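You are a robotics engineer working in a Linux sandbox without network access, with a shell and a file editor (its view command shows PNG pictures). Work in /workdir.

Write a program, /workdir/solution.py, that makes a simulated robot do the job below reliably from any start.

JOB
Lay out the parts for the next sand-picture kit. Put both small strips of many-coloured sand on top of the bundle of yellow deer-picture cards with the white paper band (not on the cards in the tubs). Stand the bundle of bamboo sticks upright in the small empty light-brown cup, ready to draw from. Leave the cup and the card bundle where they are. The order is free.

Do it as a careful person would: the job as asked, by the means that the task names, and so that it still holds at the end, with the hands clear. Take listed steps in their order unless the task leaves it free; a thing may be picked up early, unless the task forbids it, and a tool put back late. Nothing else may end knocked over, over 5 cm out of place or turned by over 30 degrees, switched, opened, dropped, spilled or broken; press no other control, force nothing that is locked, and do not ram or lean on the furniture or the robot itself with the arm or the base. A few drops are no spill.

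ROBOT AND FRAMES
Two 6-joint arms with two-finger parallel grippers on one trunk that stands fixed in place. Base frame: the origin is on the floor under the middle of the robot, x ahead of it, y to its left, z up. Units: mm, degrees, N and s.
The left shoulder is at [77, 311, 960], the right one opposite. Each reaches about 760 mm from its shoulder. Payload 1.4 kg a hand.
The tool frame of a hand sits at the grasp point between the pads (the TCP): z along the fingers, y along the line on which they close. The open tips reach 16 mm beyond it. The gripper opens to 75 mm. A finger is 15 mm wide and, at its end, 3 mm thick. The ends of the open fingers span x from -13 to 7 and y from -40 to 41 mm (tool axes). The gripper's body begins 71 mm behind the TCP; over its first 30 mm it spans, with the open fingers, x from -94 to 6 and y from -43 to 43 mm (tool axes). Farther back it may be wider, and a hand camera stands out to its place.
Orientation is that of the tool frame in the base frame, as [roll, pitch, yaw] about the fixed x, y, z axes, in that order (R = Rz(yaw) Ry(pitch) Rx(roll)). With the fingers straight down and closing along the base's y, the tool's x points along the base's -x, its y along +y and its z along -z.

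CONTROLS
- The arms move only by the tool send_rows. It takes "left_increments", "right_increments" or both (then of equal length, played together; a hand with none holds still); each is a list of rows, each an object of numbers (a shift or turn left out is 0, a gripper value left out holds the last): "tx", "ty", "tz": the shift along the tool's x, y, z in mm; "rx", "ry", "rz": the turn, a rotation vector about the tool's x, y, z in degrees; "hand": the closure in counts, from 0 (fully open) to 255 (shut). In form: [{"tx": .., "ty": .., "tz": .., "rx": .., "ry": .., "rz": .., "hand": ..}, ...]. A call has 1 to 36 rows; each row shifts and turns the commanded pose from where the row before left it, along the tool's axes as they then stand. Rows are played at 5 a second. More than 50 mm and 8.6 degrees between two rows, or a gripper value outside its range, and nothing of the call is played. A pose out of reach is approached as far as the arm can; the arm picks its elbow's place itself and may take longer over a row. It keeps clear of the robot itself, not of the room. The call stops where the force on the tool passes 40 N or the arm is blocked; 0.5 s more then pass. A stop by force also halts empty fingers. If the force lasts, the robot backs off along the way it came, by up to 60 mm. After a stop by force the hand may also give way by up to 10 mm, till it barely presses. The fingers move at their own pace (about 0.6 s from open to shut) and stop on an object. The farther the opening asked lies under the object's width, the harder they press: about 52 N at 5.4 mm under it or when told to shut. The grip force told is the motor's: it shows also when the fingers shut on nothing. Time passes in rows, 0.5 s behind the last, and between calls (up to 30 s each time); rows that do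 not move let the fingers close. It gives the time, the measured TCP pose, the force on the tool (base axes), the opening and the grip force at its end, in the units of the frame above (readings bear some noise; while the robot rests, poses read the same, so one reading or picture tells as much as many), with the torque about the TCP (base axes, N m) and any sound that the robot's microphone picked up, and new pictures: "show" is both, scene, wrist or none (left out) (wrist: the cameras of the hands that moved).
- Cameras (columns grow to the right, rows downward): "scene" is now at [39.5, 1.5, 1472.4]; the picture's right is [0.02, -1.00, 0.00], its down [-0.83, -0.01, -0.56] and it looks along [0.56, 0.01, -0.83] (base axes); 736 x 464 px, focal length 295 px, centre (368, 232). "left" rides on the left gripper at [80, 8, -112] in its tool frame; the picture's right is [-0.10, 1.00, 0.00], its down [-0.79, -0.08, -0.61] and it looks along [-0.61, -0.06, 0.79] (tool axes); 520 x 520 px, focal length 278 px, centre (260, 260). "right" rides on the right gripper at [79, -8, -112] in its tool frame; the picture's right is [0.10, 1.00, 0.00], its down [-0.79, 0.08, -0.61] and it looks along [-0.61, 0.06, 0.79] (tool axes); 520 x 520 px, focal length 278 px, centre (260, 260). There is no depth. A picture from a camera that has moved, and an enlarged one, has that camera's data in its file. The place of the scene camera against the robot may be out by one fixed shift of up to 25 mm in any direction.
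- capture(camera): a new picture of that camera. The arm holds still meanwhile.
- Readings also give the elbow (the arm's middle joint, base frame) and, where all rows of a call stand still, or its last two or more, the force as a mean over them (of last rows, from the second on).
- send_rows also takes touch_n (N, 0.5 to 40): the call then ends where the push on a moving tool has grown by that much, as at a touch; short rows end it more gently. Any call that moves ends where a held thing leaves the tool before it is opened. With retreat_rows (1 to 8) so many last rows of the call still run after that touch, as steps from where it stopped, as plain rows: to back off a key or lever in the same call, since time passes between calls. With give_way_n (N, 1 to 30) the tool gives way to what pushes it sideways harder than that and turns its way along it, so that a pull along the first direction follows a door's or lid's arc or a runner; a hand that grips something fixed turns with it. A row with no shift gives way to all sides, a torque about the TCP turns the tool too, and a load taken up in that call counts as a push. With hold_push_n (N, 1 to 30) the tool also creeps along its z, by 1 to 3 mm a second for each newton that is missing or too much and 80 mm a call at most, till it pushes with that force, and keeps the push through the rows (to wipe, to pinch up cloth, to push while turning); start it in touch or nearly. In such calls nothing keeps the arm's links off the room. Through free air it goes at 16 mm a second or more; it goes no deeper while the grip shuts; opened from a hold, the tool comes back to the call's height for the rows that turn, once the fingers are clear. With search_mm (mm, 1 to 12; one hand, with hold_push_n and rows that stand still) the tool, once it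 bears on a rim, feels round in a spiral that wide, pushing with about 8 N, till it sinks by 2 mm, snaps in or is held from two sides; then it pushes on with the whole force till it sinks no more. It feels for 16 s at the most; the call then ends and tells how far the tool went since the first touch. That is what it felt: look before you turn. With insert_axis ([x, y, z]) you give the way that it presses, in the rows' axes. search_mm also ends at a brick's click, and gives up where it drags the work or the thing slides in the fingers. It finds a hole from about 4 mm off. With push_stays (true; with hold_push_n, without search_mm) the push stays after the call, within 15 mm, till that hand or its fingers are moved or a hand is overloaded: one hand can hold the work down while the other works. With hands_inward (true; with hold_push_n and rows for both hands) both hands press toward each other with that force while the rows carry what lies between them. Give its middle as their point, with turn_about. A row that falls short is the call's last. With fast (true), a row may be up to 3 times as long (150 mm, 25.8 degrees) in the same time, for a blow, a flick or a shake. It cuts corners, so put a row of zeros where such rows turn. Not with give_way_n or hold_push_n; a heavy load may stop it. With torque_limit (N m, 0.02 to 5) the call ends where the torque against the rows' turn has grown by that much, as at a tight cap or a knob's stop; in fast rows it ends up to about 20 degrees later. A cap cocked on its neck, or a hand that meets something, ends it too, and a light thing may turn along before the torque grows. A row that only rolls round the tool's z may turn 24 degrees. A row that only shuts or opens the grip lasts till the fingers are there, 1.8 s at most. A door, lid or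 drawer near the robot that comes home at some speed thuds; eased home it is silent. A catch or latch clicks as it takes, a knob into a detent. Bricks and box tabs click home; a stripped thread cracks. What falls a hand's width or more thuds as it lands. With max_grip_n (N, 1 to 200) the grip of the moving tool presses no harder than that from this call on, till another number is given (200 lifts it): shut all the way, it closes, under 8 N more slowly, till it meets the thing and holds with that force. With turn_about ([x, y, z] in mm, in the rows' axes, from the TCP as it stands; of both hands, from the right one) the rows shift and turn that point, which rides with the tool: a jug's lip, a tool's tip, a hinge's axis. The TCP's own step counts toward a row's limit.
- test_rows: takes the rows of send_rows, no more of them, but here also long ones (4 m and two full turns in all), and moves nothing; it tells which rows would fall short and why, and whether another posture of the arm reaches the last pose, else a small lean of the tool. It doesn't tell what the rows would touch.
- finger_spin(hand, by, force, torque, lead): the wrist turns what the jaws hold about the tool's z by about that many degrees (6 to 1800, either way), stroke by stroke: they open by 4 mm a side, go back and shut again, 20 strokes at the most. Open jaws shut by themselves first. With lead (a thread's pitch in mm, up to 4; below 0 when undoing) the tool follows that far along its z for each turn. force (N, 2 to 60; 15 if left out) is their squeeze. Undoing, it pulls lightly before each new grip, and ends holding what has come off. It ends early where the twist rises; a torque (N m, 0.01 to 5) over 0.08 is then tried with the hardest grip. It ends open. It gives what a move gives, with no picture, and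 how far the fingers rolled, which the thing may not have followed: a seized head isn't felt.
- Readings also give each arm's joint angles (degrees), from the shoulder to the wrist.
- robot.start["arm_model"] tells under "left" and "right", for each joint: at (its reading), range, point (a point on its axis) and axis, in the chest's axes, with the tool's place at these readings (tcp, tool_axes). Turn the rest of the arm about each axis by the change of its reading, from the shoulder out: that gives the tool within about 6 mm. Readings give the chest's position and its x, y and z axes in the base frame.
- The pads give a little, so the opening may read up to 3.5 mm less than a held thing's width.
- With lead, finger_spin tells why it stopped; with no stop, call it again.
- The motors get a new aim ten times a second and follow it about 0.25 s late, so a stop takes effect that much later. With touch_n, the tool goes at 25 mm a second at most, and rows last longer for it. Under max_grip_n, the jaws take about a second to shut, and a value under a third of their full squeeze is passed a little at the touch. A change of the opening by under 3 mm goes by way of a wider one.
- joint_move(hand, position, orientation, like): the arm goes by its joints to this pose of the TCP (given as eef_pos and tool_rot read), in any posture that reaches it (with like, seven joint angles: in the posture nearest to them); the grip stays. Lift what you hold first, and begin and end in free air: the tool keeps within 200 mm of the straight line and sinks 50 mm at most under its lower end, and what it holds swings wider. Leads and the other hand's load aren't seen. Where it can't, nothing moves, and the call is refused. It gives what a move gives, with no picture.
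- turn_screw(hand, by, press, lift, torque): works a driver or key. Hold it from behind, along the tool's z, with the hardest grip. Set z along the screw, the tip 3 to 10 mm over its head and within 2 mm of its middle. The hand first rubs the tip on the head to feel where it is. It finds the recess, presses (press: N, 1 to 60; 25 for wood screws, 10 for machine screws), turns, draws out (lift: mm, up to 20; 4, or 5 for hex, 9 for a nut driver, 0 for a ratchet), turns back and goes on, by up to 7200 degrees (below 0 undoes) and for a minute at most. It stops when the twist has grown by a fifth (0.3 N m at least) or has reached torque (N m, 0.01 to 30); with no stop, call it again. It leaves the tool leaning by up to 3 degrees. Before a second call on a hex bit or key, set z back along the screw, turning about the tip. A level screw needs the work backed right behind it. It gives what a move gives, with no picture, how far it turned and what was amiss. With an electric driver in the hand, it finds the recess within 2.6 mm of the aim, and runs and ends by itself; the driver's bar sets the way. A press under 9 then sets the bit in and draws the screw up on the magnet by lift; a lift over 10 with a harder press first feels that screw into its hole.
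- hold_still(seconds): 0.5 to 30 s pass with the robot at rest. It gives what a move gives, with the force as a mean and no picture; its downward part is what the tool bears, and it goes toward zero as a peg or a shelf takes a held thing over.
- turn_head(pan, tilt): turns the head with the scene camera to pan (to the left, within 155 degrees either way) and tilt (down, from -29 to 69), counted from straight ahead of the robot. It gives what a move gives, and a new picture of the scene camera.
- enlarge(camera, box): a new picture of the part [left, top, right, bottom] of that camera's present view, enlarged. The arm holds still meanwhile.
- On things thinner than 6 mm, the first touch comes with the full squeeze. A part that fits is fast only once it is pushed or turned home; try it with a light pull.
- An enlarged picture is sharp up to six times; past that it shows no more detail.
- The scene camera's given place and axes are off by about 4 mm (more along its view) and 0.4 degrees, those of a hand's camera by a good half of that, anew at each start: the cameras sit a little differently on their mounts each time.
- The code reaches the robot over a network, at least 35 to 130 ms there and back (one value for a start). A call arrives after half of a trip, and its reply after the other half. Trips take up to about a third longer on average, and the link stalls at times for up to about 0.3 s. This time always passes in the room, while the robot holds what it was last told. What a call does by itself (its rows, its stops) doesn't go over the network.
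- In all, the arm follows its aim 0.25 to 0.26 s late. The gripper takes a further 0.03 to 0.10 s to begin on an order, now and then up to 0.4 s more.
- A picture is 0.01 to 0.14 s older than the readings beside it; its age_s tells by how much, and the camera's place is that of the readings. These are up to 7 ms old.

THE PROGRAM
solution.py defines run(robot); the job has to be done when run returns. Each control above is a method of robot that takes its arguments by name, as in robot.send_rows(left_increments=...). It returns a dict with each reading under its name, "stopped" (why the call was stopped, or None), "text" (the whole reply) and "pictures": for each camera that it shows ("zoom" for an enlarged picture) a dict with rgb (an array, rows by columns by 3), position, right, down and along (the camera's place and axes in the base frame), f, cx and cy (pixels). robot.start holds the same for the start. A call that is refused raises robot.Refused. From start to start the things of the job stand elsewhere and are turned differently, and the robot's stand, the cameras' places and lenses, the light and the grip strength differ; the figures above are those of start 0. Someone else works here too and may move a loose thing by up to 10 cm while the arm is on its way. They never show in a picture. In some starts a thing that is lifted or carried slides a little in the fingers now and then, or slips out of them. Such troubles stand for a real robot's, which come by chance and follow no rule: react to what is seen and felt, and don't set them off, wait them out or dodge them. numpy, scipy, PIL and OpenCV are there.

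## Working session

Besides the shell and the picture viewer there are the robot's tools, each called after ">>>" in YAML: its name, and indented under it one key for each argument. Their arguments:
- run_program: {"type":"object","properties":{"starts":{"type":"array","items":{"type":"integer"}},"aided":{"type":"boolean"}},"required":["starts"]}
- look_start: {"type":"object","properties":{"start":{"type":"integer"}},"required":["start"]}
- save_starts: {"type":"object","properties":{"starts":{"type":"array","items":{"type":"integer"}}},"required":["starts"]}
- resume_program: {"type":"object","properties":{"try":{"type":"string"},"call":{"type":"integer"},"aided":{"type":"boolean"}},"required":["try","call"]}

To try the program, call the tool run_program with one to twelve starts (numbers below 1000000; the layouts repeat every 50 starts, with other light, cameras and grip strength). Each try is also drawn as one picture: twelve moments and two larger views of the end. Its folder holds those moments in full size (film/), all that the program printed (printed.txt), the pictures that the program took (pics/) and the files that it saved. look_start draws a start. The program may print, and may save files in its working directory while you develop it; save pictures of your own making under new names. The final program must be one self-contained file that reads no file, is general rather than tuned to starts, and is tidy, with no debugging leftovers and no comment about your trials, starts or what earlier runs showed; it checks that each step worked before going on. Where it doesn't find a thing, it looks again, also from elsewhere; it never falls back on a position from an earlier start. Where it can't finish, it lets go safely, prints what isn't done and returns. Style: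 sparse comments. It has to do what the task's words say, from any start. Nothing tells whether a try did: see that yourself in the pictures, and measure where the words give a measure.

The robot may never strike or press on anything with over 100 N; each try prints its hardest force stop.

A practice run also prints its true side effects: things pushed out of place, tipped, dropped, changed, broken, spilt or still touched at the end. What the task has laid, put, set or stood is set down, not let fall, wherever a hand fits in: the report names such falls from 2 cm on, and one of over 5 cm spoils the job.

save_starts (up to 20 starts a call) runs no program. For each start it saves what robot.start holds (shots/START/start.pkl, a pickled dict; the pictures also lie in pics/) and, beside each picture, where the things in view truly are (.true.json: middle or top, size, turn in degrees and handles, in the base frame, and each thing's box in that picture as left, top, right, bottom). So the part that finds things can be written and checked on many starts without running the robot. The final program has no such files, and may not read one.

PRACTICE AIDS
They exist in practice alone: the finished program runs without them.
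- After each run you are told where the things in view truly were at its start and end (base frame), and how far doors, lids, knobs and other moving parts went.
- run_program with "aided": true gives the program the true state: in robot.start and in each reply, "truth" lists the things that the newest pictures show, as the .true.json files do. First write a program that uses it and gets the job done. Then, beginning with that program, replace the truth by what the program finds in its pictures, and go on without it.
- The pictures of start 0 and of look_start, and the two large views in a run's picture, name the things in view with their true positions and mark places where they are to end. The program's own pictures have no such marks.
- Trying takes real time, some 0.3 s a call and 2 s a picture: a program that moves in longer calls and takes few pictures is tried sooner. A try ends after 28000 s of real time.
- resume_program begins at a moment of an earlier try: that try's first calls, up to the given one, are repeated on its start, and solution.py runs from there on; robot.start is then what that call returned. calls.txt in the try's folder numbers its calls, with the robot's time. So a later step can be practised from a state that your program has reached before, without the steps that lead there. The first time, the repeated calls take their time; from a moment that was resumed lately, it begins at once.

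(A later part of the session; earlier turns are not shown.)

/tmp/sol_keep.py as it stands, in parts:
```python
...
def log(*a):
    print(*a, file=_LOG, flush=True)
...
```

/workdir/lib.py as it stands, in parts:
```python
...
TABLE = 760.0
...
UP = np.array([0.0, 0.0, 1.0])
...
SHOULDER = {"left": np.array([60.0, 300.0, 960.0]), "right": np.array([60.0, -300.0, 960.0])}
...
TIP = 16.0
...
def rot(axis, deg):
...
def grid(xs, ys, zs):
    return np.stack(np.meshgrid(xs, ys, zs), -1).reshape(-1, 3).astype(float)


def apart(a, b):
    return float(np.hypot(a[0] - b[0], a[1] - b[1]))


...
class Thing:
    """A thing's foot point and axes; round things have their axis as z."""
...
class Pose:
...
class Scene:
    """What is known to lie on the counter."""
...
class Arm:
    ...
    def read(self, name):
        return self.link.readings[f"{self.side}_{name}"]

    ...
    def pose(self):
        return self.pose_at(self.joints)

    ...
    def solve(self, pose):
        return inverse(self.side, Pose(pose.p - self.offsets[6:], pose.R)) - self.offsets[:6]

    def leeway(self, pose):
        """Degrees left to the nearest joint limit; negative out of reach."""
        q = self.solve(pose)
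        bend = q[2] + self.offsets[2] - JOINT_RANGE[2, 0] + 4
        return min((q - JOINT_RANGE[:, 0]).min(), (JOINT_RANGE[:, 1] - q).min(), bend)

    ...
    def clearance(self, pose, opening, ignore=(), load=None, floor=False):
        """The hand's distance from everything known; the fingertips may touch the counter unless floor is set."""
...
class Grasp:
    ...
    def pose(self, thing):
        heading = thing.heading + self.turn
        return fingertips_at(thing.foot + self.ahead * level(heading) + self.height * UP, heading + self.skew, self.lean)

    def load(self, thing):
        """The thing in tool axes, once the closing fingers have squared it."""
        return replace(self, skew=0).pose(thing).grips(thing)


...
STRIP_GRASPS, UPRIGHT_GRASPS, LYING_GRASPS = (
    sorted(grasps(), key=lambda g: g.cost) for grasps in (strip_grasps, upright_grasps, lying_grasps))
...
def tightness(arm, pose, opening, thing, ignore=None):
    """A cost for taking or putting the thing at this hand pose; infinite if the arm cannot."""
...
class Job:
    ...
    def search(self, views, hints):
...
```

```bash
cd /workdir && cut -c1-230 runs/029_start122/log.txt | sed -n 1,175p
```

```text
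  1 t4 l survey>park>travel                       via0 p[  41.1  511.4 1033.4] err[ 0.1 -5.3 -2.3] tip256.7 F[ 0.4 -0.8 -3.7] o75.0
  2 t7 r survey>park>travel                       via0 p[  39.8 -515.8 1035.2] err[-1.2  0.9 -0.5] tip258.5 F[ 0.1 -2.4  0.9] o74.7
     find_cards cards [360.6 -67.3 760. ] h84 z[  0.   0. 100.] sc0.94 seen1.03 1.0s
     find_cup cup [ 368.4 -212.3  760. ] h0 z[  0.   0. 100.] sc0.98 seen1.05 0.5s
     find_sticks sticks [ 336.2 -460.6  760. ] h0 z[  0.   0. 100.] sc0.97 seen1.08 0.6s
     find_strips ['strip [632.8  -3.7 760. ] h-88 z[  0.   0. 100.] sc0.99 seen1.00', 'strip [601.5  87.7 760. ] h120 z[  0.   0. 100.] sc1.00 seen1.00']
     plan 24 slots ('right', Grasp(cost=0.0, width=30.0, spare=36, turn=330, lean=0, ahead=0, height=49, skew=0.0)) 1.5s
  8 t22 r bring>look_at>travel                     via0 p[ 320.7 -449.6  936.1] err[ 1.8  0.9 -0.9] tip160.1 F[-2.   0.6  0.6] o74.7
  9 look#0 o74.7 aligned=True off[ -0.5  -0.9   0.1  -1.6  -0.3  -0.7 -26.4  -9.   -3.2] p[ 319.5 -454.6  936. ] shift[ 2.1  1.2 -3.2] n2 0.5s
     find_sticks sticks [ 335.9 -460.2  760. ] h0 z[  0.   0. 100.] sc0.93 seen1.07 0.5s
     plan 24 slots ('right', Grasp(cost=0.0, width=30.0, spare=36, turn=330, lean=0, ahead=0, height=49, skew=0.0)) 1.1s
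 10 t26 r bring>take>travel                        via0 p[ 334.2 -460.4  873.8] err[-0.4 -1.  -3.2] tip97.8 F[-3.5  0.9  1.1] o74.7
 11 look#1 o74.7 aligned=True off[ -0.5  -0.8   0.2  -1.7  -0.4  -0.7 -26.7  -8.7  -2.8] p[ 334.2 -460.1  873.7] shift[ 2.   1.2 -3.2] n3 0.4s
     find_sticks sticks [ 336.2 -460.6  760. ] h0 z[  0.   0. 100.] sc0.95 seen1.03 0.2s
 13 t30 r bring>take>settle>line                   via0 p[ 333.8 -460.6  851.4] err[-1.1 -0.8 -1.6] tip75.4 F[ 1.8 -0.1  1.8] o66.0
 14 t31 r bring>take>lower>line                    via0 p[ 335.4 -459.9  841.5] err[ 0.5 -0.   0. ] tip65.5 F[-0.2 -0.6  1.7] o66.0
 15 t32 r bring>take>lower>line                    via0 p[ 334.9 -461.   833.2] err[-0.  -1.2  1.7] tip57.2 F[0.  1.  1.6] o66.0
 16 t33 r bring>take>lower>line                    via0 p[ 335.2 -460.2  825.6] err[ 0.3 -0.3  0.6] tip49.6 F[-0.9  0.2  1.7] o66.0
     lowered to 0.6
    grip True o29.6
 19 t39 r bring>take>lift                          via1 p[ 335.6 -461.   864.8] err[ 1.5 -1.3  4.9] tip88.8 F[-0.4 -0.4 -2.1] o29.6
 20 t43 r bring>put>travel                         via2 p[ 365.4 -214.6  900. ] err[-0.8 -1.5 -0.9] tip124.0 F[ 0.6 -0.6  1.1] o29.6
 21 look#2 o29.6 aligned=True off[ -0.1  -0.5  -0.3  -1.8   0.2  -0.2 -29.3  -9.8  -2.3] p[ 364.9 -214.1  900.1] shift[ 2.   1.2 -3.2] n3 0.4s
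     find_cup cup [ 367.5 -213.2  760. ] h0 z[  0.   0. 100.] sc0.97 seen0.71 0.2s
 22 t46 r bring>put>settle>line                    via0 p[ 366.2 -214.3  883. ] err[ 0.8 -0.3  1.1] tip107.0 F[1.7 0.  2.3] o29.6
 23 t47 r bring>put>lower>line                     via0 p[ 366.2 -214.   872.1] err[ 0.8  0.  -0.9] tip96.1 F[3.3 1.1 0.8] o29.6
 24 t48 r bring>put>lower>line                     via0 p[ 365.5 -214.3  862.7] err[ 0.1 -0.2  0.6] tip86.7 F[ 0.  -0.5  1.4] o29.6
 25 t49 r bring>put>lower>line                     via0 p[ 365.1 -214.2  852.4] err[-0.2 -0.2 -0.3] tip76.4 F[-1.5 -0.3  1.4] o29.6
 26 t50 r bring>put>lower>line                     via0 p[ 365.6 -214.5  843.1] err[ 0.2 -0.5  0.7] tip67.1 F[-0.3  1.4  1. ] o29.6
 27 t52 r bring>put>lower>line                     via0 p[ 364.9 -214.4  833.1] err[-0.5 -0.3  0. ] tip57.1 F[-2.8 -1.6  2. ] o29.6
 28 t52 r bring>put>lower>line                     via0 p[ 365.9 -213.9  828.8] err[0.5 0.1 1.8] tip52.7 F[-0.5 -0.6  1. ] o29.6
 29 t53 r bring>put>lower>line                     via0 p[ 365.8 -214.   828.8] err[ 0.4 -0.   1.8] tip52.7 F[-0.9 -0.5  2. ] o29.6
     lowered to 1.8
 30 t54 r bring>put>release>line                   via0 p[ 366.6 -214.3  831.1] err[ 0.8 -0.2  0.8] tip55.1 F[ 6.9  2.6 -1.7] o29.6
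 32 t58 r bring>put>lift                           via1 p[ 367.  -214.2  882.9] err[ 0.8 -0.4  2.1] tip106.9 F[-0.4  0.5 -1.9] o42.3
 33 t62 r survey>park>travel                       via0 p[  10.4 -531.2 1037.2] err[0.4 2.9 0.8] tip260.4 F[-1.  -4.   2.1] o42.3
     find_cards cards [360. -72. 760.] h84 z[  0.   0. 100.] sc0.98 seen1.02 0.7s
     find_cup cup [ 367.7 -211.8  760. ] h0 z[  0.   0. 100.] sc0.86 seen1.05 0.4s
     find_sticks sticks [ 369.8 -214.4  760. ] h0 z[  0.   0. 100.] sc0.89 seen1.06 0.4s
     find_strips ['strip [632.7  -3.4 760. ] h-87 z[  0.   0. 100.] sc0.99 seen1.00', 'strip [601.3  87.8 760. ] h120 z[  0.   0. 100.] sc1.00 seen1.00']
     card_slots 850 8.2s
     plan 850 slots ('left', Grasp(cost=7.260330578512396, width=np.float64(54.0), spare=20, turn=90, lean=48, ahead=0, height=0.5, skew=0)) 0.7s
 39 t81 l bring>look_at>travel                     via0 p[544.5  19.4 883. ] err[-0.1 -4.7  0.1] tip106.4 F[-11.    6.2  -2.1] o75.0
 40 look#3 o75.0 aligned=True off[ -0.4  -0.4  -0.4  -2.3   1.    0.9 -29.   -1.8  -4.5] p[542.5  14.8 888.6] shift[-3.1 -2.4  2.4] n1 0.3s
     find_strips ['strip [601.2  87.6 760. ] h120 z[  0.   0. 100.] sc1.00 seen1.00', 'strip [632.5  -3.6 760. ] h-87 z[  0.   0. 100.] sc0.99 seen1.00']
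     plan 850 slots ('left', Grasp(cost=10.760330578512395, width=np.float64(54.0), spare=20, turn=90, lean=48, ahead=0, height=0.5, skew=-14)) 0.3s
 41 t84 l bring>take>travel                        via0 p[625.6  -4.2 819.1] err[ 2.2 -2.4  5.8] tip44.4 F[ 5.5 -2.6  0.9] o75.0
 42 look#4 o75.0 aligned=True off[ -0.5   0.2  -0.6  -2.8   1.2   1.  -29.6  -0.5  -2.8] p[625.6  -4.4 815.9] shift[-3.1 -2.4  2.4] n1 0.3s
     find_strips ['strip [629.6  -4.2 760. ] h-87 z[  0.   0. 100.] sc0.96 seen1.00']
 44 t87 l bring>take>settle>line                   via0 p[617.4  -3.5 790.7] err[-3.2 -1.1  1.5] tip15.9 F[-7.5  5.   2.2] o75.0
 45 t88 l bring>take>settle>line                   via0 p[618.3  -2.5 789.2] err[-2.3 -0.1 -0.1] tip14.3 F[-14.7   8.    1.1] o75.0
 46 t89 l bring>take>settle>line                   via0 p[620.7  -3.5 791.5] err[ 0.1 -1.1  2.2] tip16.7 F[-3.5  2.1  1.8] o75.0
 47 t90 l bring>take>lower>line                    via0 p[619.3  -2.9 778.4] err[-1.3 -0.5 -0.9] tip3.6 F[-5.2  3.4  1.7] o75.0
     lowered to -0.9
 48 t91 l bring>take>touch_down>line               via0 p[619.1  -3.1 774.5] err[-0.2 -0.2  1.1] tip-0.3 F[ 6.2 -2.2  0.9] o75.0
 49 t92 l bring>take>touch_down>line               via0 p[619.7  -4.4 772.3] err[ 0.6 -1.3  5.3] tip-2.4 F[0.5 0.5 2.4] o75.0
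 50 t93 l bring>take>touch_down>line               via0 p[621.4  -4.5 772. ] err[ 1.7 -0.1  7.2] tip-2.7 F[-6.3  3.7  4.6] o75.0
    grip False o0.0
  !! SETBACK in take the fingers missed the sand strip
 53 t100 l free_hands>release>line                  via0 p[623.6  -4.8 772.6] err[-0.9  1.1 -0.7] tip-2.0 F[-2.8  1.2 -1.2] o0.0
 55 t103 l free_hands>lift                          via1 p[621.4  -3.6 815.5] err[-1.8  1.6 -7.3] tip40.6 F[ 1.3 -1.  -2.3] o13.2
 56 t110 l survey>park>travel                       via0 p[  17.5  533.8 1045.1] err[ 2.6  3.1 10.1] tip268.3 F[1.2 4.1 3.3] o13.2
     find_cards cards [360.5 -67.2 760. ] h84 z[  0.   0. 100.] sc0.98 seen1.03 0.7s
     find_cup cup [ 367.8 -211.9  760. ] h0 z[  0.   0. 100.] sc0.86 seen1.05 0.4s
     find_sticks sticks [ 369.9 -214.6  760. ] h0 z[  0.   0. 100.] sc0.90 seen1.07 0.5s
     find_strips ['strip [652.    3.5 760. ] h-112 z[  0.   0. 100.] sc1.00 seen1.00', 'strip [601.4  87.8 760. ] h120 z[  0.   0. 100.] sc1.00 seen1.00']
     card_slots 850 8.1s
     plan 850 slots ('left', Grasp(cost=3.305785123966942, width=np.float64(23.0), spare=20, turn=180, lean=40, ahead=0, height=0.5, skew=0)) 0.2s
 62 t129 l bring>look_at>travel                     via0 p[552.4 168.  886.2] err[-3.2  0.   3.3] tip109.6 F[-2.8  0.1  1.4] o74.8
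 63 look#5 o74.8 aligned=True off[  0.1   0.   -0.7  -2.9   1.4   1.2 -33.3  -4.7  -2.4] p[550.5 168.3 888.8] shift[-3.2 -2.5  2.9] n2 0.3s
     find_strips ['strip [601.7  88.4 760. ] h119 z[  0.   0. 100.] sc1.02 seen1.00', 'strip [651.5   4.5 760. ] h-112 z[  0.   0. 100.] sc1.02 seen1.00']
     plan 850 slots ('left', Grasp(cost=3.305785123966942, width=np.float64(23.0), spare=20, turn=180, lean=40, ahead=0, height=0.5, skew=0)) 0.1s
 64 t132 l bring>take>travel                        via0 p[599.1  96.1 817.5] err[1.4 0.5 3.2] tip41.7 F[ 8.8 -1.6  0.1] o74.8
 65 look#6 o74.8 aligned=True off[  0.1   0.2  -0.8  -2.9   1.2   1.3 -34.7  -5.2  -1.5] p[597.8  95.8 816.3] shift[-3.1 -2.5  2.8] n3 0.3s
     find_strips ['strip [601.9  87.  760. ] h119 z[  0.   0. 100.] sc1.02 seen1.00', 'strip [650.5   3.8 760. ] h-110 z[  0.   0. 100.] sc1.03 seen1.00']
 67 t138 l bring>take>settle>line                   via0 p[599.3  95.9 794.7] err[1.5 1.8 4.4] tip18.9 F[-2.5  1.1  1.6] o44.6
 68 t140 l bring>take>settle>line                   via0 p[600.   96.1 791.9] err[2.1 2.  1.6] tip16.1 F[14.9 -3.  -2.3] o44.6
 69 t142 l bring>take>settle>line                   via0 p[596.9  95.1 788.8] err[-0.9  1.  -1.5] tip13.0 F[-1.   1.5  1.3] o44.6
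 70 t144 l bring>take>lower>line                    via0 p[597.   95.8 778.3] err[-0.9  1.7 -2. ] tip2.5 F[ 9.3 -2.  -1.8] o47.0
     lowered to -2.0
 71 t145 l bring>take>touch_down>line               via0 p[597.7  96.5 774.9] err[0.7 0.7 1.7] tip-0.8 F[0.7 0.4 1.3] o42.5
 72 t146 l bring>take>touch_down>line               via0 p[597.9  96.1 774.5] err[ 0.2 -0.4  7.1] tip-1.3 F[-8.6  2.   4.6] o42.5
    grip True o21.1
 75 t151 l bring>take>lift                          via1 p[598.1  95.2 809.2] err[-0.8  1.5 -1.1] tip33.4 F[ 3.9 -0.7 -1.3] o21.1
 76 t154 l bring>put>travel                         via2 p[353.  -46.2 828.1] err[-1.6 -0.9 -1.2] tip52.2 F[ 0.2 -0.5  2.6] o21.1
 77 look#7 o21.1 aligned=True off[  0.2   0.3  -0.8  -2.6   1.    1.4 -35.   -5.7  -0.9] p[353.  -44.8 828.4] shift[-3.1 -2.5  2.8] n3 0.2s
     find_cards cards [359.5 -69.2 760. ] h84 z[  0.   0. 100.] sc1.02 seen0.94 0.2s
 78 t157 l bring>put>settle>line                    via0 p[351.5 -46.1 807. ] err[-2.1  1.3 -3.3] tip31.1 F[-0.2  0.1  2.4] o21.1
 79 t158 l bring>put>settle>line                    via0 p[355.3 -45.8 810.1] err[ 1.7  1.6 -0.2] tip34.3 F[ 1.1 -3.4 -2.2] o21.1
 80 t159 l bring>put>settle>line                    via0 p[353.5 -47.3 810. ] err[-0.1  0.2 -0.2] tip34.2 F[ 0.8 -1.8 -0.5] o21.1
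 81 t160 l bring>put>lower>line                     via0 p[353.5 -44.8 797.7] err[-0.1  2.6 -2.4] tip21.9 F[-1.1  0.4  1.8] o21.1
 82 t161 l bring>put>lower>line                     via0 p[353.5 -47.3 797.2] err[-0.2  0.1  1.9] tip21.4 F[-2.5  2.4  2.6] o21.1
     lowered to 1.9
 83 t162 l bring>put>release>line                   via0 p[353.  -47.4 798.4] err[-0.4 -0.1 -0.3] tip22.6 F[ 2.3 -3.4 -2.2] o21.1
 85 t165 l bring>put>lift                           via1 p[353.7 -48.5 836.2] err[ 0.7 -1.5  2.1] tip60.4 F[-1.1  3.2 -2.7] o34.1
 86 t170 l survey>park>travel                       via0 p[   1.5  523.3 1039. ] err[-4.2 -1.9  1.4] tip262.1 F[ 0.2  2.1 -0.1] o34.1
     find_cards cards [359.8 -72.  760. ] h84 z[  0.   0. 100.] sc0.98 seen1.02 0.9s
     find_cup cup [ 367.7 -211.9  760. ] h0 z[  0.   0. 100.] sc0.85 seen1.04 0.4s
     find_sticks sticks [ 369.9 -214.6  760. ] h0 z[  0.   0. 100.] sc0.90 seen1.07 0.4s
     find_strips ['strip [652.    3.5 760. ] h-112 z[  0.   0. 100.] sc1.00 seen1.00', 'strip [363.9 -46.5 780. ] h174 z[  0.   0. 100.] sc0.99 seen1.00']
     card_slots 266 0.1s
     plan 266 slots None 0.8s
     plan 276 slots None 0.9s
 92 t181 l bring>look_at>travel                     via0 p[547.3  49.6 867.7] err[-4.7 -3.9  2.6] tip91.9 F[-4.3  1.7  0.1] o74.9
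 93 look#8 o74.9 aligned=True off[  0.2   0.2  -0.8  -2.8   1.1   1.5 -35.1  -5.8  -1. ] p[547.4  48.2 868.8] shift[-3.1 -2.5  2.8] n3 0.2s
     find_strips ['strip [651.4   3.6 760. ] h-112 z[  0.   0. 100.] sc0.99 seen1.00']
     plan 266 slots None 0.2s
     plan 276 slots None 0.2s
  !! SETBACK in bring the left hand cannot take the sand strip
 94 t188 l survey>park>travel                       via0 p[   3.3  525.2 1040.7] err[-2.8 -0.3  2.8] tip263.9 F[-0.1  5.9  3.3] o74.9
     find_cards cards [359.8 -72.  760. ] h84 z[  0.   0. 100.] sc0.98 seen1.02 0.4s
     find_cup cup [ 367.8 -211.9  760. ] h0 z[  0.   0. 100.] sc0.85 seen1.04 0.3s
     find_sticks sticks [ 369.8 -214.5  760. ] h0 z[  0.   0. 100.] sc0.90 seen1.07 0.4s
     find_strips ['strip [652.    3.5 760. ] h-112 z[  0.   0. 100.] sc1.00 seen1.00', 'strip [363.9 -46.5 780. ] h174 z[  0.   0. 100.] sc1.00 seen1.00']
     card_slots 266 0.1s
     plan 266 slots None 0.7s
     plan 276 slots None 0.7s
100 t199 l bring>look_at>travel                     via0 p[551.3  49.7 869.7] err[-0.8 -3.9  4.7] tip94.0 F[ 2.  -0.3  1.2] o74.9
101 look#9 o74.9 aligned=True off[  0.1   0.1  -0.8  -2.7   1.1   1.5 -35.1  -5.8  -1. ] p[550.7  48.8 869.6] shift[-3.1 -2.5  2.8] n3 0.4s
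     find_strips ['strip [651.6   3.5 760. ] h-111 z[  0.   0. 100.] sc0.99 seen1.00']
     plan 266 slots None 0.4s
     plan 276 slots None 0.4s
  !! SETBACK in bring the left hand cannot take the sand strip
102 t207 l survey>park>travel                       via0 p[   4.8  521.4 1040.7] err[-1.6 -4.   2.7] tip263.9 F[ 0.3  0.7 -0.1] o74.9
     find_cards cards [360.5 -67.1 760. ] h84 z[  0.   0. 100.] sc0.98 seen1.03 0.9s
     find_cup cup [ 367.8 -211.9  760. ] h0 z[  0.   0. 100.] sc0.86 seen1.05 0.5s
     find_sticks sticks [ 369.9 -214.6  760. ] h0 z[  0.   0. 100.] sc0.90 seen1.07 0.5s
     find_strips ['strip [652.    3.5 760. ] h-112 z[  0.   0. 100.] sc1.00 seen1.00', 'strip [363.9 -46.5 780. ] h174 z[  0.   0. 100.] sc0.99 seen1.00']
     card_slots 204 0.1s
     plan 204 slots None 0.7s
     plan 276 slots None 0.9s
108 t218 l bring>look_at>travel                     via0 p[550.9  47.5 868. ] err[-1.2 -6.1  3. ] tip92.3 F[ 1.4 -1.5  1.4] o74.9
109 look#10 o74.9 aligned=True off[  0.1   0.2  -0.8  -2.7   1.1   1.5 -35.   -5.8  -1. ] p[550.9  46.9 867.8] shift[-3.1 -2.5  2.8] n3 0.3s
     find_strips ['strip [651.5   3.6 760. ] h-112 z[  0.   0. 100.] sc0.99 seen1.00']
     plan 204 slots None 0.4s
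     plan 276 slots None 0.4s
  !! SETBACK in bring the left hand cannot take the sand strip
110 t226 l survey>park>travel                       via0 p[  -0.6  520.9 1037.7] err[-7.  -4.4 -0.4] tip260.8 F[0.8 4.7 2.2] o74.9
     find_cards cards [359.9 -72.  760. ] h84 z[  0.   0. 100.] sc0.98 seen1.02 0.7s
     find_cup cup [ 367.7 -211.9  760. ] h0 z[  0.   0. 100.] sc0.86 seen1.05 0.4s
     find_sticks sticks [ 369.7 -214.5  760. ] h0 z[  0.   0. 100.] sc0.89 seen1.07 0.5s
     find_strips ['strip [652.    3.5 760. ] h-112 z[  0.   0. 100.] sc1.00 seen1.00', 'strip [363.9 -46.5 780. ] h174 z[  0.   0. 100.] sc0.99 seen1.00']
     card_slots 266 0.1s
     plan 266 slots None 0.8s
     plan 276 slots None 0.8s
116 t238 l bring>look_at>travel                     via0 p[550.2  52.2 867.6] err[-1.9 -1.4  2.5] tip91.8 F[-7.1  3.2 -0.2] o74.9
117 look#11 o74.9 aligned=True off[  0.1   0.2  -0.8  -2.7   1.1   1.5 -35.   -5.8  -1. ] p[550.   51.8 867.5] shift[-3.1 -2.5  2.8] n3 0.3s
     find_strips ['strip [651.4   3.4 760. ] h-111 z[  0.   0. 100.] sc0.99 seen1.00']
     plan 266 slots None 0.3s
     plan 276 slots None 0.4s
  !! SETBACK in bring the left hand cannot take the sand strip
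118 t245 l survey>park>travel                       via0 p[   5.2  520.4 1039. ] err[-1.2 -5.1  1.1] tip262.2 F[ 0.2 -1.6 -1. ] o74.9
     find_cards cards [359.8 -72.  760. ] h84 z[  0.   0. 100.] sc0.98 seen1.02 0.7s
     find_cup cup [ 367.7 -211.9  760. ] h0 z[  0.   0. 100.] sc0.85 seen1.04 0.3s
     find_sticks sticks [ 369.9 -214.5  760. ] h0 z[  0.   0. 100.] sc0.90 seen1.07 0.4s
     find_strips ['strip [652.    3.5 760. ] h-112 z[  0.   0. 100.] sc1.00 seen1.00', 'strip [363.9 -46.4 780. ] h174 z[  0.   0. 100.] sc0.99 seen1.00']
     card_slots 266 0.1s
     plan 266 slots None 0.6s
     plan 276 slots None 0.5s
124 t256 l bring>look_at>travel                     via0 p[549.6  49.5 865.4] err[-2.5 -4.1  0.4] tip89.7 F[-10.4   4.4   0.7] o74.9
125 look#12 o74.9 aligned=True off[  0.1   0.2  -0.9  -2.7   1.1   1.5 -35.   -5.8  -0.9] p[549.7  49.2 865.8] shift[-3.1 -2.5  2.8] n3 0.3s
     find_strips ['strip [651.6   3.5 760. ] h-112 z[  0.   0. 100.] sc0.99 seen1.00']
     plan 266 slots None 0.5s
     plan 276 slots None 0.5s
  !! SETBACK in bring the left hand cannot take the sand strip
126 t263 l survey>park>travel                       via0 p[   5.9  522.4 1040.6] err[-0.6 -3.   2.3] tip263.7 F[-0.3  2.5  1.1] o74.9
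     find_cards cards [359.8 -72.  760. ] h84 z[  0.   0. 100.] sc0.98 seen1.02 0.6s
     find_cup cup [ 367.8 -211.9  760. ] h0 z[  0.   0. 100.] sc0.86 seen1.04 0.3s
     find_sticks sticks [ 369.8 -214.5  760. ] h0 z[  0.   0. 100.] sc0.90 seen1.07 0.3s
     find_strips ['strip [652.    3.5 760. ] h-112 z[  0.   0. 100.] sc1.00 seen1.00', 'strip [363.9 -46.5 780. ] h174 z[  0.   0. 100.] sc1.00 seen1.00']
```

View /workdir/runs/029_start122/film.png

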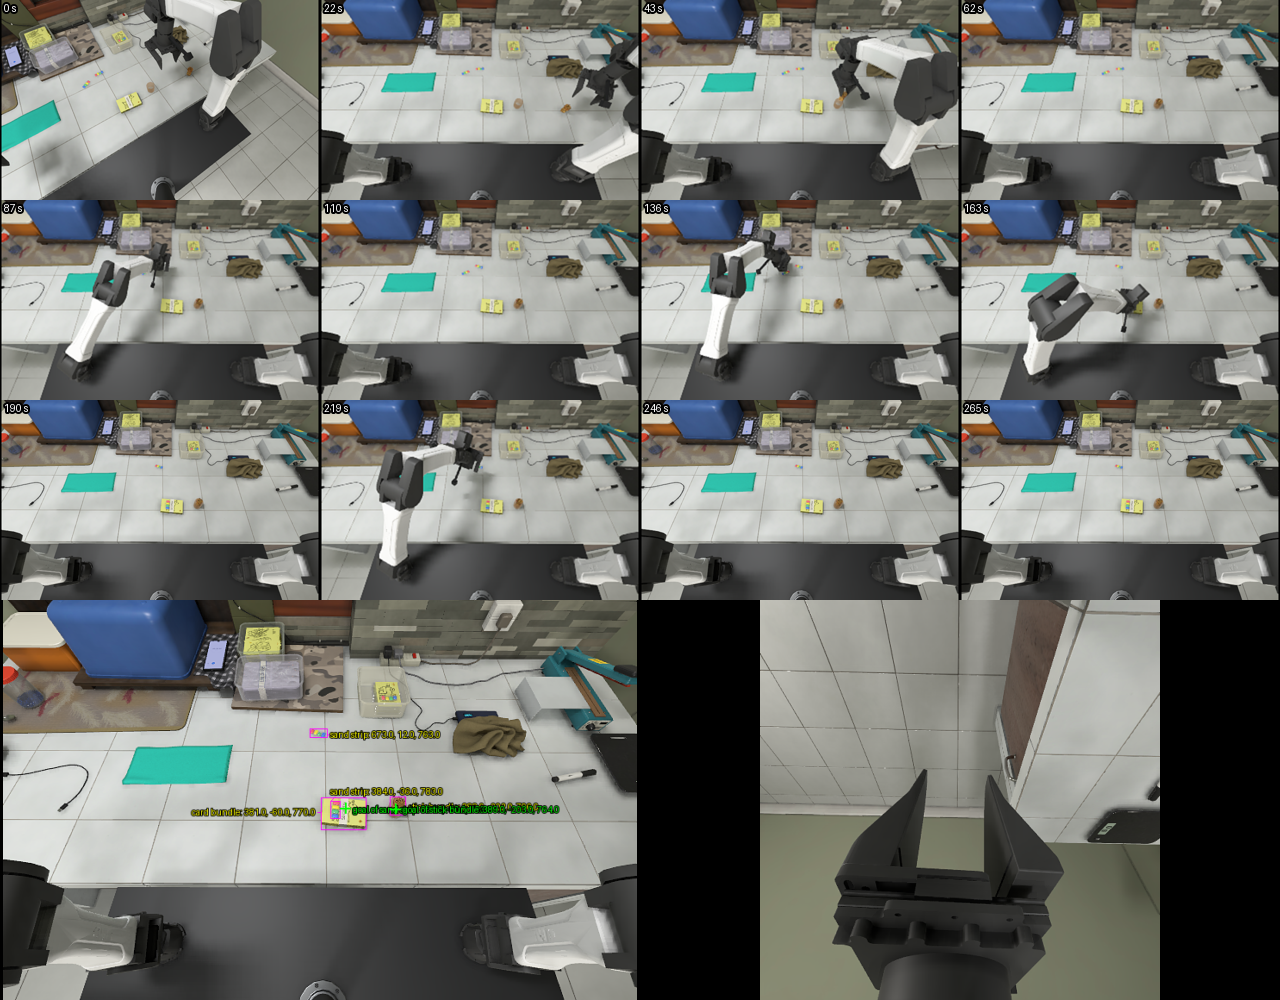

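```bash
cd /workdir && cat > t32.py <<'E'
import glob,re,os
rows=[]
for f in sorted(glob.glob('runs/0[12]*/log.txt')):
    L=open(f).read().splitlines(); g=None
    for l in L:
        m=re.search(r"plan \d+ slots \('(\w+)', Grasp\(cost=([\d.]+), width=(?:np.float64\()?([\d.]+)\)?, spare=(\d+), turn=(\d+), lean=(-?\d+), ahead=(-?[\d.]+), height=(-?[\d.]+), skew=(-?[\d.]+)",l)
        if m: g=m.groups()
        m=re.search(r'grip (True|False) o([\d.]+)',l)
        if m and g and float(g[2])!=30: rows.append((f.split('/')[1],g,m.groups()))
print(len(rows))
for r in rows:
    g=r[1]
    if float(g[2])==54 or abs(float(g[8]))>=20 or r[2][0]=='False': print(r[0],g[0],'cost %.1f'%float(g[1]),'w',g[2],'lean',g[5],'ahead',g[6],'skew',g[8],r[2])
E
python3 t32.py; ls shots | head -40 | tr '\n' ' '; ls shots/1/* | head; cat dv.py | head -60
```

```text
187
016_start17 left cost 3.4 w 54.0 lean 21 ahead 0 skew 0 ('True', '51.0')
016_start22 left cost 9.0 w 54.0 lean 48 ahead 0 skew -7 ('False', '0.0')
016_start22 right cost 7.3 w 54.0 lean 48 ahead 0 skew 0 ('True', '50.8')
016_start22 left cost 5.4 w 23.0 lean 32 ahead 0 skew 20 ('True', '21.1')
016_start26 left cost 3.4 w 54.0 lean 21 ahead 0 skew 0 ('True', '50.8')
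016_start5 left cost 2.1 w 23.0 lean -9 ahead 13 skew 0 ('False', '0.0')
016_start5 left cost 3.4 w 23.0 lean -17 ahead 13 skew 0 ('False', '0.1')
016_start5 left cost 6.7 w 23.0 lean -17 ahead 13 skew 20 ('False', '0.2')
016_start5 left cost 5.5 w 23.0 lean -9 ahead 13 skew -20 ('False', '0.2')
016_start5 left cost 3.4 w 23.0 lean -17 ahead 13 skew 0 ('False', '0.0')
016_start5 left cost 5.5 w 23.0 lean -9 ahead 13 skew -20 ('False', '0.1')
017_start22 left cost 10.8 w 54.0 lean 48 ahead 0 skew -14 ('True', '50.4')
017_start29 left cost 3.4 w 54.0 lean 21 ahead 0 skew 0 ('True', '51.0')
017_start5 left cost 2.5 w 54.0 lean 0 ahead 0 skew 0 ('True', '51.3')
017_start5 left cost 2.5 w 54.0 lean 0 ahead 0 skew 0 ('True', '51.1')
017_start5 left cost 3.0 w 54.0 lean -9 ahead 0 skew 0 ('True', '51.1')
017_start51 left cost 4.3 w 54.0 lean -17 ahead 0 skew 0 ('True', '51.4')
018_start29 left cost 3.4 w 54.0 lean 21 ahead 0 skew 0 ('True', '51.1')
018_start54 right cost 5.2 w 54.0 lean 36 ahead 0 skew 0 ('True', '50.6')
018_start55 left cost 3.0 w 54.0 lean -9 ahead 0 skew 0 ('True', '51.1')
019_start12 left cost 4.2 w 54.0 lean 0 ahead 0 skew 7 ('True', '54.0')
019_start16 left cost 4.0 w 54.0 lean 27 ahead 0 skew 0 ('True', '50.6')
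020_start63 right cost 3.4 w 54.0 lean 21 ahead 0 skew 0 ('True', '51.1')
020_start66 left cost 4.0 w 54.0 lean 27 ahead 0 skew 0 ('True', '51.5')
020_start67 left cost 3.4 w 54.0 lean 21 ahead 0 skew 0 ('True', '51.3')
020_start67 left cost 2.6 w 54.0 lean 8 ahead 0 skew 0 ('True', '50.9')
021_start67 left cost 3.4 w 54.0 lean 21 ahead 0 skew 0 ('True', '51.0')
021_start72 left cost 10.8 w 54.0 lean 48 ahead 0 skew -14 ('True', '51.1')
022_start16 left cost 4.0 w 54.0 lean 27 ahead 0 skew 0 ('True', '50.5')
022_start2 right cost 7.1 w 23.0 lean 15 ahead 13 skew -30 ('True', '21.6')
023_start2 right cost 5.4 w 23.0 lean 15 ahead 13 skew -20 ('True', '20.5')
025_start101 left cost 4.3 w 54.0 lean -17 ahead 0 skew 0 ('True', '51.2')
025_start105 left cost 2.5 w 54.0 lean 0 ahead 0 skew 0 ('True', '51.7')
025_start105 left cost 2.5 w 54.0 lean 0 ahead 0 skew 0 ('True', '51.2')
029_start113 right cost 3.4 w 54.0 lean 21 ahead 0 skew 0 ('True', '51.1')
029_start116 left cost 4.6 w 54.0 lean 32 ahead 0 skew 0 ('True', '50.8')
029_start117 left cost 3.4 w 54.0 lean 21 ahead 0 skew 0 ('True', '51.4')
029_start122 left cost 10.8 w 54.0 lean 48 ahead 0 skew -14 ('False', '0.0')
029_start123 left cost 4.0 w 54.0 lean 27 ahead 0 skew 0 ('True', '50.8')
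029_start123 left cost 5.2 w 54.0 lean 36 ahead 0 skew 0 ('True', '51.1')
0 1 10 11 12 13 14 15 16 17 18 19 2 20 21 22 23 24 25 26 27 28 29 3 4 5 6 7 8 9 shots/1/start.pkl

shots/1/pics:
000_left.json
000_left.png
000_left.true.json
000_right.json
000_right.png
000_right.true.json
000_scene.json
import pickle,glob,json,os,numpy as np,cv2
from lib import *
np.set_printoptions(precision=1,suppress=True,linewidth=220)
def rec(run): return pickle.load(open(f'/workdir/runs/{run}/rec.pkl','rb'))
def pics(run):
    return sorted(glob.glob(f'/workdir/runs/{run}/pics/*.png'))
def rgb(f): return cv2.imread(f)[:,:,::-1].copy()
def looks(run):
    R=rec(run); fs=[f for f in pics(run) if f.endswith(('left.png','right.png')) and '/000_' not in f]
    L=[r for r in R if r[0]=='look']; out=[]
    T=lambda t: None if t is None else Thing(*t)
    for r,f in zip(L,fs):
        out.append(dict(n=r[1],side=r[2],view=View({**r[3],'rgb':rgb(f)}),pose=Pose(*r[4]),load=T(r[5]),opening=r[6],who=r[7],things=[T(t) for t in r[8]],file=f))
    return out
def scenes(run):
    R=rec(run); fs=[f for f in pics(run) if f.endswith('zoom.png')]; out=[]
    for i,r in enumerate([r for r in R if r[0]=='scene']):
        z=[rgb(f) for f in fs[4*i:4*i+4]]
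        v=View({**r[2],'rgb':np.vstack([np.hstack(z[:2]),np.hstack(z[2:])])}); v.cover=v.silhouette(grid(*(PLATE + [[150, 0, 0], [12, 0, 0]]).T)); out.append(v)
    return out
def reading(r,side):
    return Pose(np.array(r[side+'_eef_pos']),Rotation.from_euler('xyz',r[side+'_tool_rot'],degrees=True).as_matrix())
def lagdata(run,side):
    s=int(run.split('start')[1]); st=pickle.load(open(f'/workdir/shots/{s%50}/start.pkl','rb'))
    cmd=reading(st,side); out=[]
    for r in rec(run):
        if r[0]=='call' and r[2]=='send_rows' and side+'_increments' in r[3]:
            for x in r[3][side+'_increments']:
                g=lambda *k:np.array([x.get(i,0) for i in k])
                cmd=Pose(cmd.p+cmd.R@g('tx','ty','tz'),cmd.R@turn(g('rx','ry','rz')))
            out.append((r[1],inverse(side,cmd),inverse(side,reading(r[4],side)),r[4]['stopped']))
    return out
```

```bash
cd /workdir && cat > t33.py <<'E'
import json,glob
from lib import *
np.set_printoptions(precision=1,suppress=True,linewidth=220)
S=[]
for i in range(30):
    t=json.load(open(f'shots/{i}/pics/000_scene.true.json'))
    t=t if isinstance(t,list) else t.get('things',t)
    for o in t:
        if o['name']=='sand strip': S.append((i,*o['centre'][:2],o['yaw']))
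S=np.array(S)
d=np.array([min(apart(s[1:3],h) for h in SHOULDER.values()) for s in S])
for k in np.argsort(-d)[:16]: print(S[k],'%.0f'%d[k])
class FA(Arm):
    def __init__(s,side,scene):
        s.side,s.scene,s.offsets,s.failed=side,scene,np.zeros(9),[]
sc=Scene(); arms=[FA(s,sc) for s in SHOULDER]
print('best grasp cost by distance from left shoulder (rows) and strip heading relative to radial (cols)')
print('    ',' '.join('%12d'%a for a in range(0,180,15)))
for r in range(600,730,10):
    out=[]
    for a in range(0,180,15):
        t=Thing('strip',np.array([60+r,300,TABLE]),rot(2,a)); b=(np.inf,None)
        for g in STRIP_GRASPS:
            if g.cost>=b[0]: break
            c=g.cost+tightness(arms[0],g.pose(t),g.opening,t)
            if c<b[0]: b=(c,g)
        g=b[1]
        out.append('%12s'%('-' if g is None else '%s%d/%d/%d'%('E' if g.width>30 else 's',g.lean,g.ahead,g.skew)))
    print(r,' '.join(out))
E
python3 t33.py
```

```text
[ 17. 674.   2. -35.] 682
[ 20. 684.  34. 149.] 678
[ 22. 654.   6. -89.] 663
[  7. 669.  97. 150.] 642
[ 14. 647.  61. -74.] 634
[  4. 628. -29. 118.] 629
[  6. 634.  51.  21.] 626
[ 23. 667. 157.  73.] 624
[ 10. 620. -49.  10.] 614
[ 15. 644. 120. 108.] 611
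[  0. 612.  49. -66.] 606
[  21.  642. -141.   41.] 603
[ 14. 641. 153. 154.] 599
[ 22. 622.  98. 120.] 597
[ 16. 597.  62. -93.] 587
[ 15. 595. -66. -60.] 584
best grasp cost by distance from left shoulder (rows) and strip heading relative to radial (cols)
                0           15           30           45           60           75           90          105          120          135          150          165
600      s32/0/0      s32/0/0      s32/0/0      s40/0/0      E32/0/0      E32/0/0      E32/0/0      E32/0/0      E32/0/0      s40/0/0      s32/0/0      s32/0/0
610      s32/0/0      s32/0/0      s36/0/0      s43/0/0      E36/0/0      E32/0/0      E32/0/0      E32/0/0      E36/0/0      s43/0/0      s36/0/0      s32/0/0
620      s36/0/0      s36/0/0      s40/0/0      s46/0/0      E40/0/0      E36/0/0      E36/0/0      E36/0/0      E40/0/0      s46/0/0      s40/0/0      s36/0/0
630      s36/0/0      s40/0/0      s43/0/0    s43/0/-10      E43/0/0      E40/0/0      E36/0/0      E40/0/0      E43/0/0     s43/0/10      s43/0/0      s40/0/0
640      s40/0/0      s40/0/0      s43/0/0    s46/0/-10      E43/0/0      E40/0/0      E40/0/0      E40/0/0      E43/0/0     s46/0/10      s43/0/0      s40/0/0
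650      s43/0/0      s43/0/0      s48/0/0    s48/0/-10      E48/0/0      E43/0/0      E43/0/0      E43/0/0      E48/0/0     s48/0/10      s48/0/0      s43/0/0
660      s46/0/0      s46/0/0      s48/0/0    s48/0/-20      E48/0/0      E46/0/0      E46/0/0      E46/0/0      E48/0/0     s48/0/20      s48/0/0      s46/0/0
670      s46/0/0      s48/0/0    s48/0/-10    s48/0/-30      E48/0/7      E48/0/0      E46/0/0      E48/0/0     E48/0/-7     s48/0/30     s48/0/10      s48/0/0
680      s48/0/0    s48/-13/0  s48/-13/-10  s48/-13/-30    E48/-5/14     E48/-5/0      E48/0/0     E48/-5/0   E48/-5/-14   s48/-13/30   s48/-13/10    s48/-13/0
690    s48/-13/0    s48/-19/0  s48/-19/-20  s48/-19/-30            -            -            -            -            -   s48/-19/30   s48/-19/20    s48/-19/0
700    s48/-19/0  s48/-19/-10  s48/-19/-30            -            -            -            -            -            -            -   s48/-19/30   s48/-19/10
710            -            -            -            -            -            -            -            -            -            -            -            -
720            -            -            -            -            -            -            -            -            -            -            -            -
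```

```bash
cd /workdir && cat > t34.py <<'E'
from lib import *
class FA(Arm):
    def __init__(s,side,scene):
        s.side,s.scene,s.offsets,s.failed=side,scene,np.zeros(9),[]
sc=Scene(); arm=FA('left',sc)
def touch(point,heading,lean,roll):
    R=rot(2,heading)@rot(1,180-lean)@rot(2,roll)
    tips=grid((-7,5.5),(-3,3),[TIP])@R.T
    return Pose(point-tips[tips[:,2].argmin()]*UP-tips.mean(0)*[1,1,0],R)
for roll in (0,30,45,60,75,90,100):
    out=[]
    for lean in (36,40,44,48,52,56,60,64):
        best=0
        for r in range(600,800,2):
            P=touch(np.array([60+r,300,TABLE+6]),0,lean,roll)
            if arm.leeway(P)>=0: best=r;c=arm.clearance(P,0);q=arm.solve(P)
        out.append('%d:%d/%.0f'%(lean,best,c))
    print(roll,' '.join(out),q.round())
E
python3 t34.py; python3 - <<'E'
import pickle
s=pickle.load(open('/workdir/shots/1/start.pkl','rb'))
for j in s['arm_model']['left']['joints'] if 'joints' in s['arm_model']['left'] else [s['arm_model']['left']]: print(j)
E
```

```text
0 36:640/46 40:656/36 44:672/25 48:686/14 52:700/4 56:714/-8 60:726/-19 64:736/-30 [ 0. 83. 37. -4.  0.  0.]
30 36:644/50 40:660/41 44:676/31 48:690/21 52:704/10 56:716/-1 60:728/-11 64:738/-22 [-2. 84. 36. -4. -2. 29.]
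45 36:650/45 40:666/41 44:680/36 48:694/30 52:708/20 56:720/9 60:730/-1 64:740/-11 [-3. 84. 36. -5. -3. 44.]
60 36:656/41 40:672/36 44:686/31 48:700/26 52:712/20 56:724/15 60:734/9 64:742/3 [-4. 85. 37. -6. -3. 58.]
75 36:666/39 40:680/33 44:694/28 48:706/22 52:718/17 56:728/11 60:738/5 64:744/-1 [-4. 86. 38. -8. -4. 73.]
90 36:674/35 40:688/32 44:702/26 48:714/21 52:724/15 56:734/9 60:742/3 64:748/-3 [-4. 88. 37. -9. -4. 88.]
100 36:680/29 40:694/23 44:708/17 48:718/10 52:730/4 56:738/-3 60:744/-9 64:750/-16 [ -4.  88.  38. -10.  -4.  98.]
{'at': [-0.13, -6.68, 0.0, 99.96, 86.85, 89.68, -0.66], 'range': [[-148.0, 173.0], [-88.0, 118.0], [0.0, 0.0], [2.0, 175.0], [-88.0, 88.0], [2.0, 178.0], [-118.0, 118.0]], 'point': [[60.0, 300.0, -40.9], [80.0, 300.0, 0.0], [80.0, 300.0, 0.0], [49.3, 300.0, 262.2], [297.3, 300.5, 308.1], [336.6, 300.6, 234.0], [297.1, 300.4, 198.8]], 'axis': [[0.0, 0.0, -1.0], [-0.0023, 1.0, 0.0], [0.0, 0.0, 0.0], [-0.0023, 1.0, 0.0], [-0.0023, 1.0, 0.0], [1.0, 0.0023, -0.0022], [0.0022, 0.0055, 1.0]], 'slides': [False, False, False, False, False, False, False], 'tcp': [252.8, 300.0, 67.9], 'tool_axes': [[-1.0, 0.0091, 0.0022], [0.0091, 0.9999, -0.0056], [-0.0022, -0.0055, -1.0]]}
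```

```bash
cd /workdir && ls runs/029_start122/pics | tr '\n' ' '; cat mm.py
```

```text
000_left.json 000_left.png 000_right.json 000_right.png 000_scene.json 000_scene.png 004_scene.json 004_scene.png 005_zoom.json 005_zoom.png 006_zoom.json 006_zoom.png 007_zoom.json 007_zoom.png 008_zoom.json 008_zoom.png 011_right.json 011_right.png 013_right.json 013_right.png 026_right.json 026_right.png 042_scene.json 042_scene.png 043_zoom.json 043_zoom.png 044_zoom.json 044_zoom.png 045_zoom.json 045_zoom.png 046_zoom.json 046_zoom.png 049_left.json 049_left.png 051_left.json 051_left.png 070_scene.json 070_scene.png 071_zoom.json 071_zoom.png 072_zoom.json 072_zoom.png 073_zoom.json 073_zoom.png 074_zoom.json 074_zoom.png 077_left.json 077_left.png 079_left.json 079_left.png 094_left.json 094_left.png 105_scene.json 105_scene.png 106_zoom.json 106_zoom.png 107_zoom.json 107_zoom.png 108_zoom.json 108_zoom.png 109_zoom.json 109_zoom.png 112_left.json 112_left.png 114_scene.json 114_scene.png 115_zoom.json 115_zoom.png 116_zoom.json 116_zoom.png 117_zoom.json 117_zoom.png 118_zoom.json 118_zoom.png 120_left.json 120_left.png 123_scene.json 123_scene.png 124_zoom.json 124_zoom.png 125_zoom.json 125_zoom.png 126_zoom.json 126_zoom.png 127_zoom.json 127_zoom.png 129_left.json 129_left.png 132_scene.json 132_scene.png 133_zoom.json 133_zoom.png 134_zoom.json 134_zoom.png 135_zoom.json 135_zoom.png 136_zoom.json 136_zoom.png 138_left.json 138_left.png 141_scene.json 141_scene.png 142_zoom.json 142_zoom.png 143_zoom.json 143_zoom.png 144_zoom.json 144_zoom.png 145_zoom.json 145_zoom.png 147_left.json 147_left.png 150_scene.json 150_scene.png 151_zoom.json 151_zoom.png 152_zoom.json 152_zoom.png 153_zoom.json 153_zoom.png 154_zoom.json 154_zoom.png import sys,cv2,numpy as np
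out,cols,h=sys.argv[1],int(sys.argv[2]),int(sys.argv[3])
ims=[]
for f in sys.argv[4:]:
    im=cv2.imread(f); im=cv2.resize(im,(int(im.shape[1]*h/im.shape[0]),h),interpolation=cv2.INTER_AREA if h<im.shape[0] else cv2.INTER_CUBIC)
    cv2.putText(im,'/'.join(f.split('/')[-3::2])[:-4],(3,14),0,0.45,(0,0,255),1); ims.append(im)
rows=[np.hstack(ims[i:i+cols]) for i in range(0,len(ims),cols)]
W=max(r.shape[1] for r in rows)
cv2.imwrite(out,np.vstack([np.pad(r,((0,0),(0,W-r.shape[1]),(0,0))) for r in rows]))
```

```bash
cd /workdir && python3 mm.py v/m.png 3 520 runs/029_start122/pics/049_left.png runs/029_start122/pics/051_left.png runs/029_start122/pics/079_left.png
```

```text
(no output)
```

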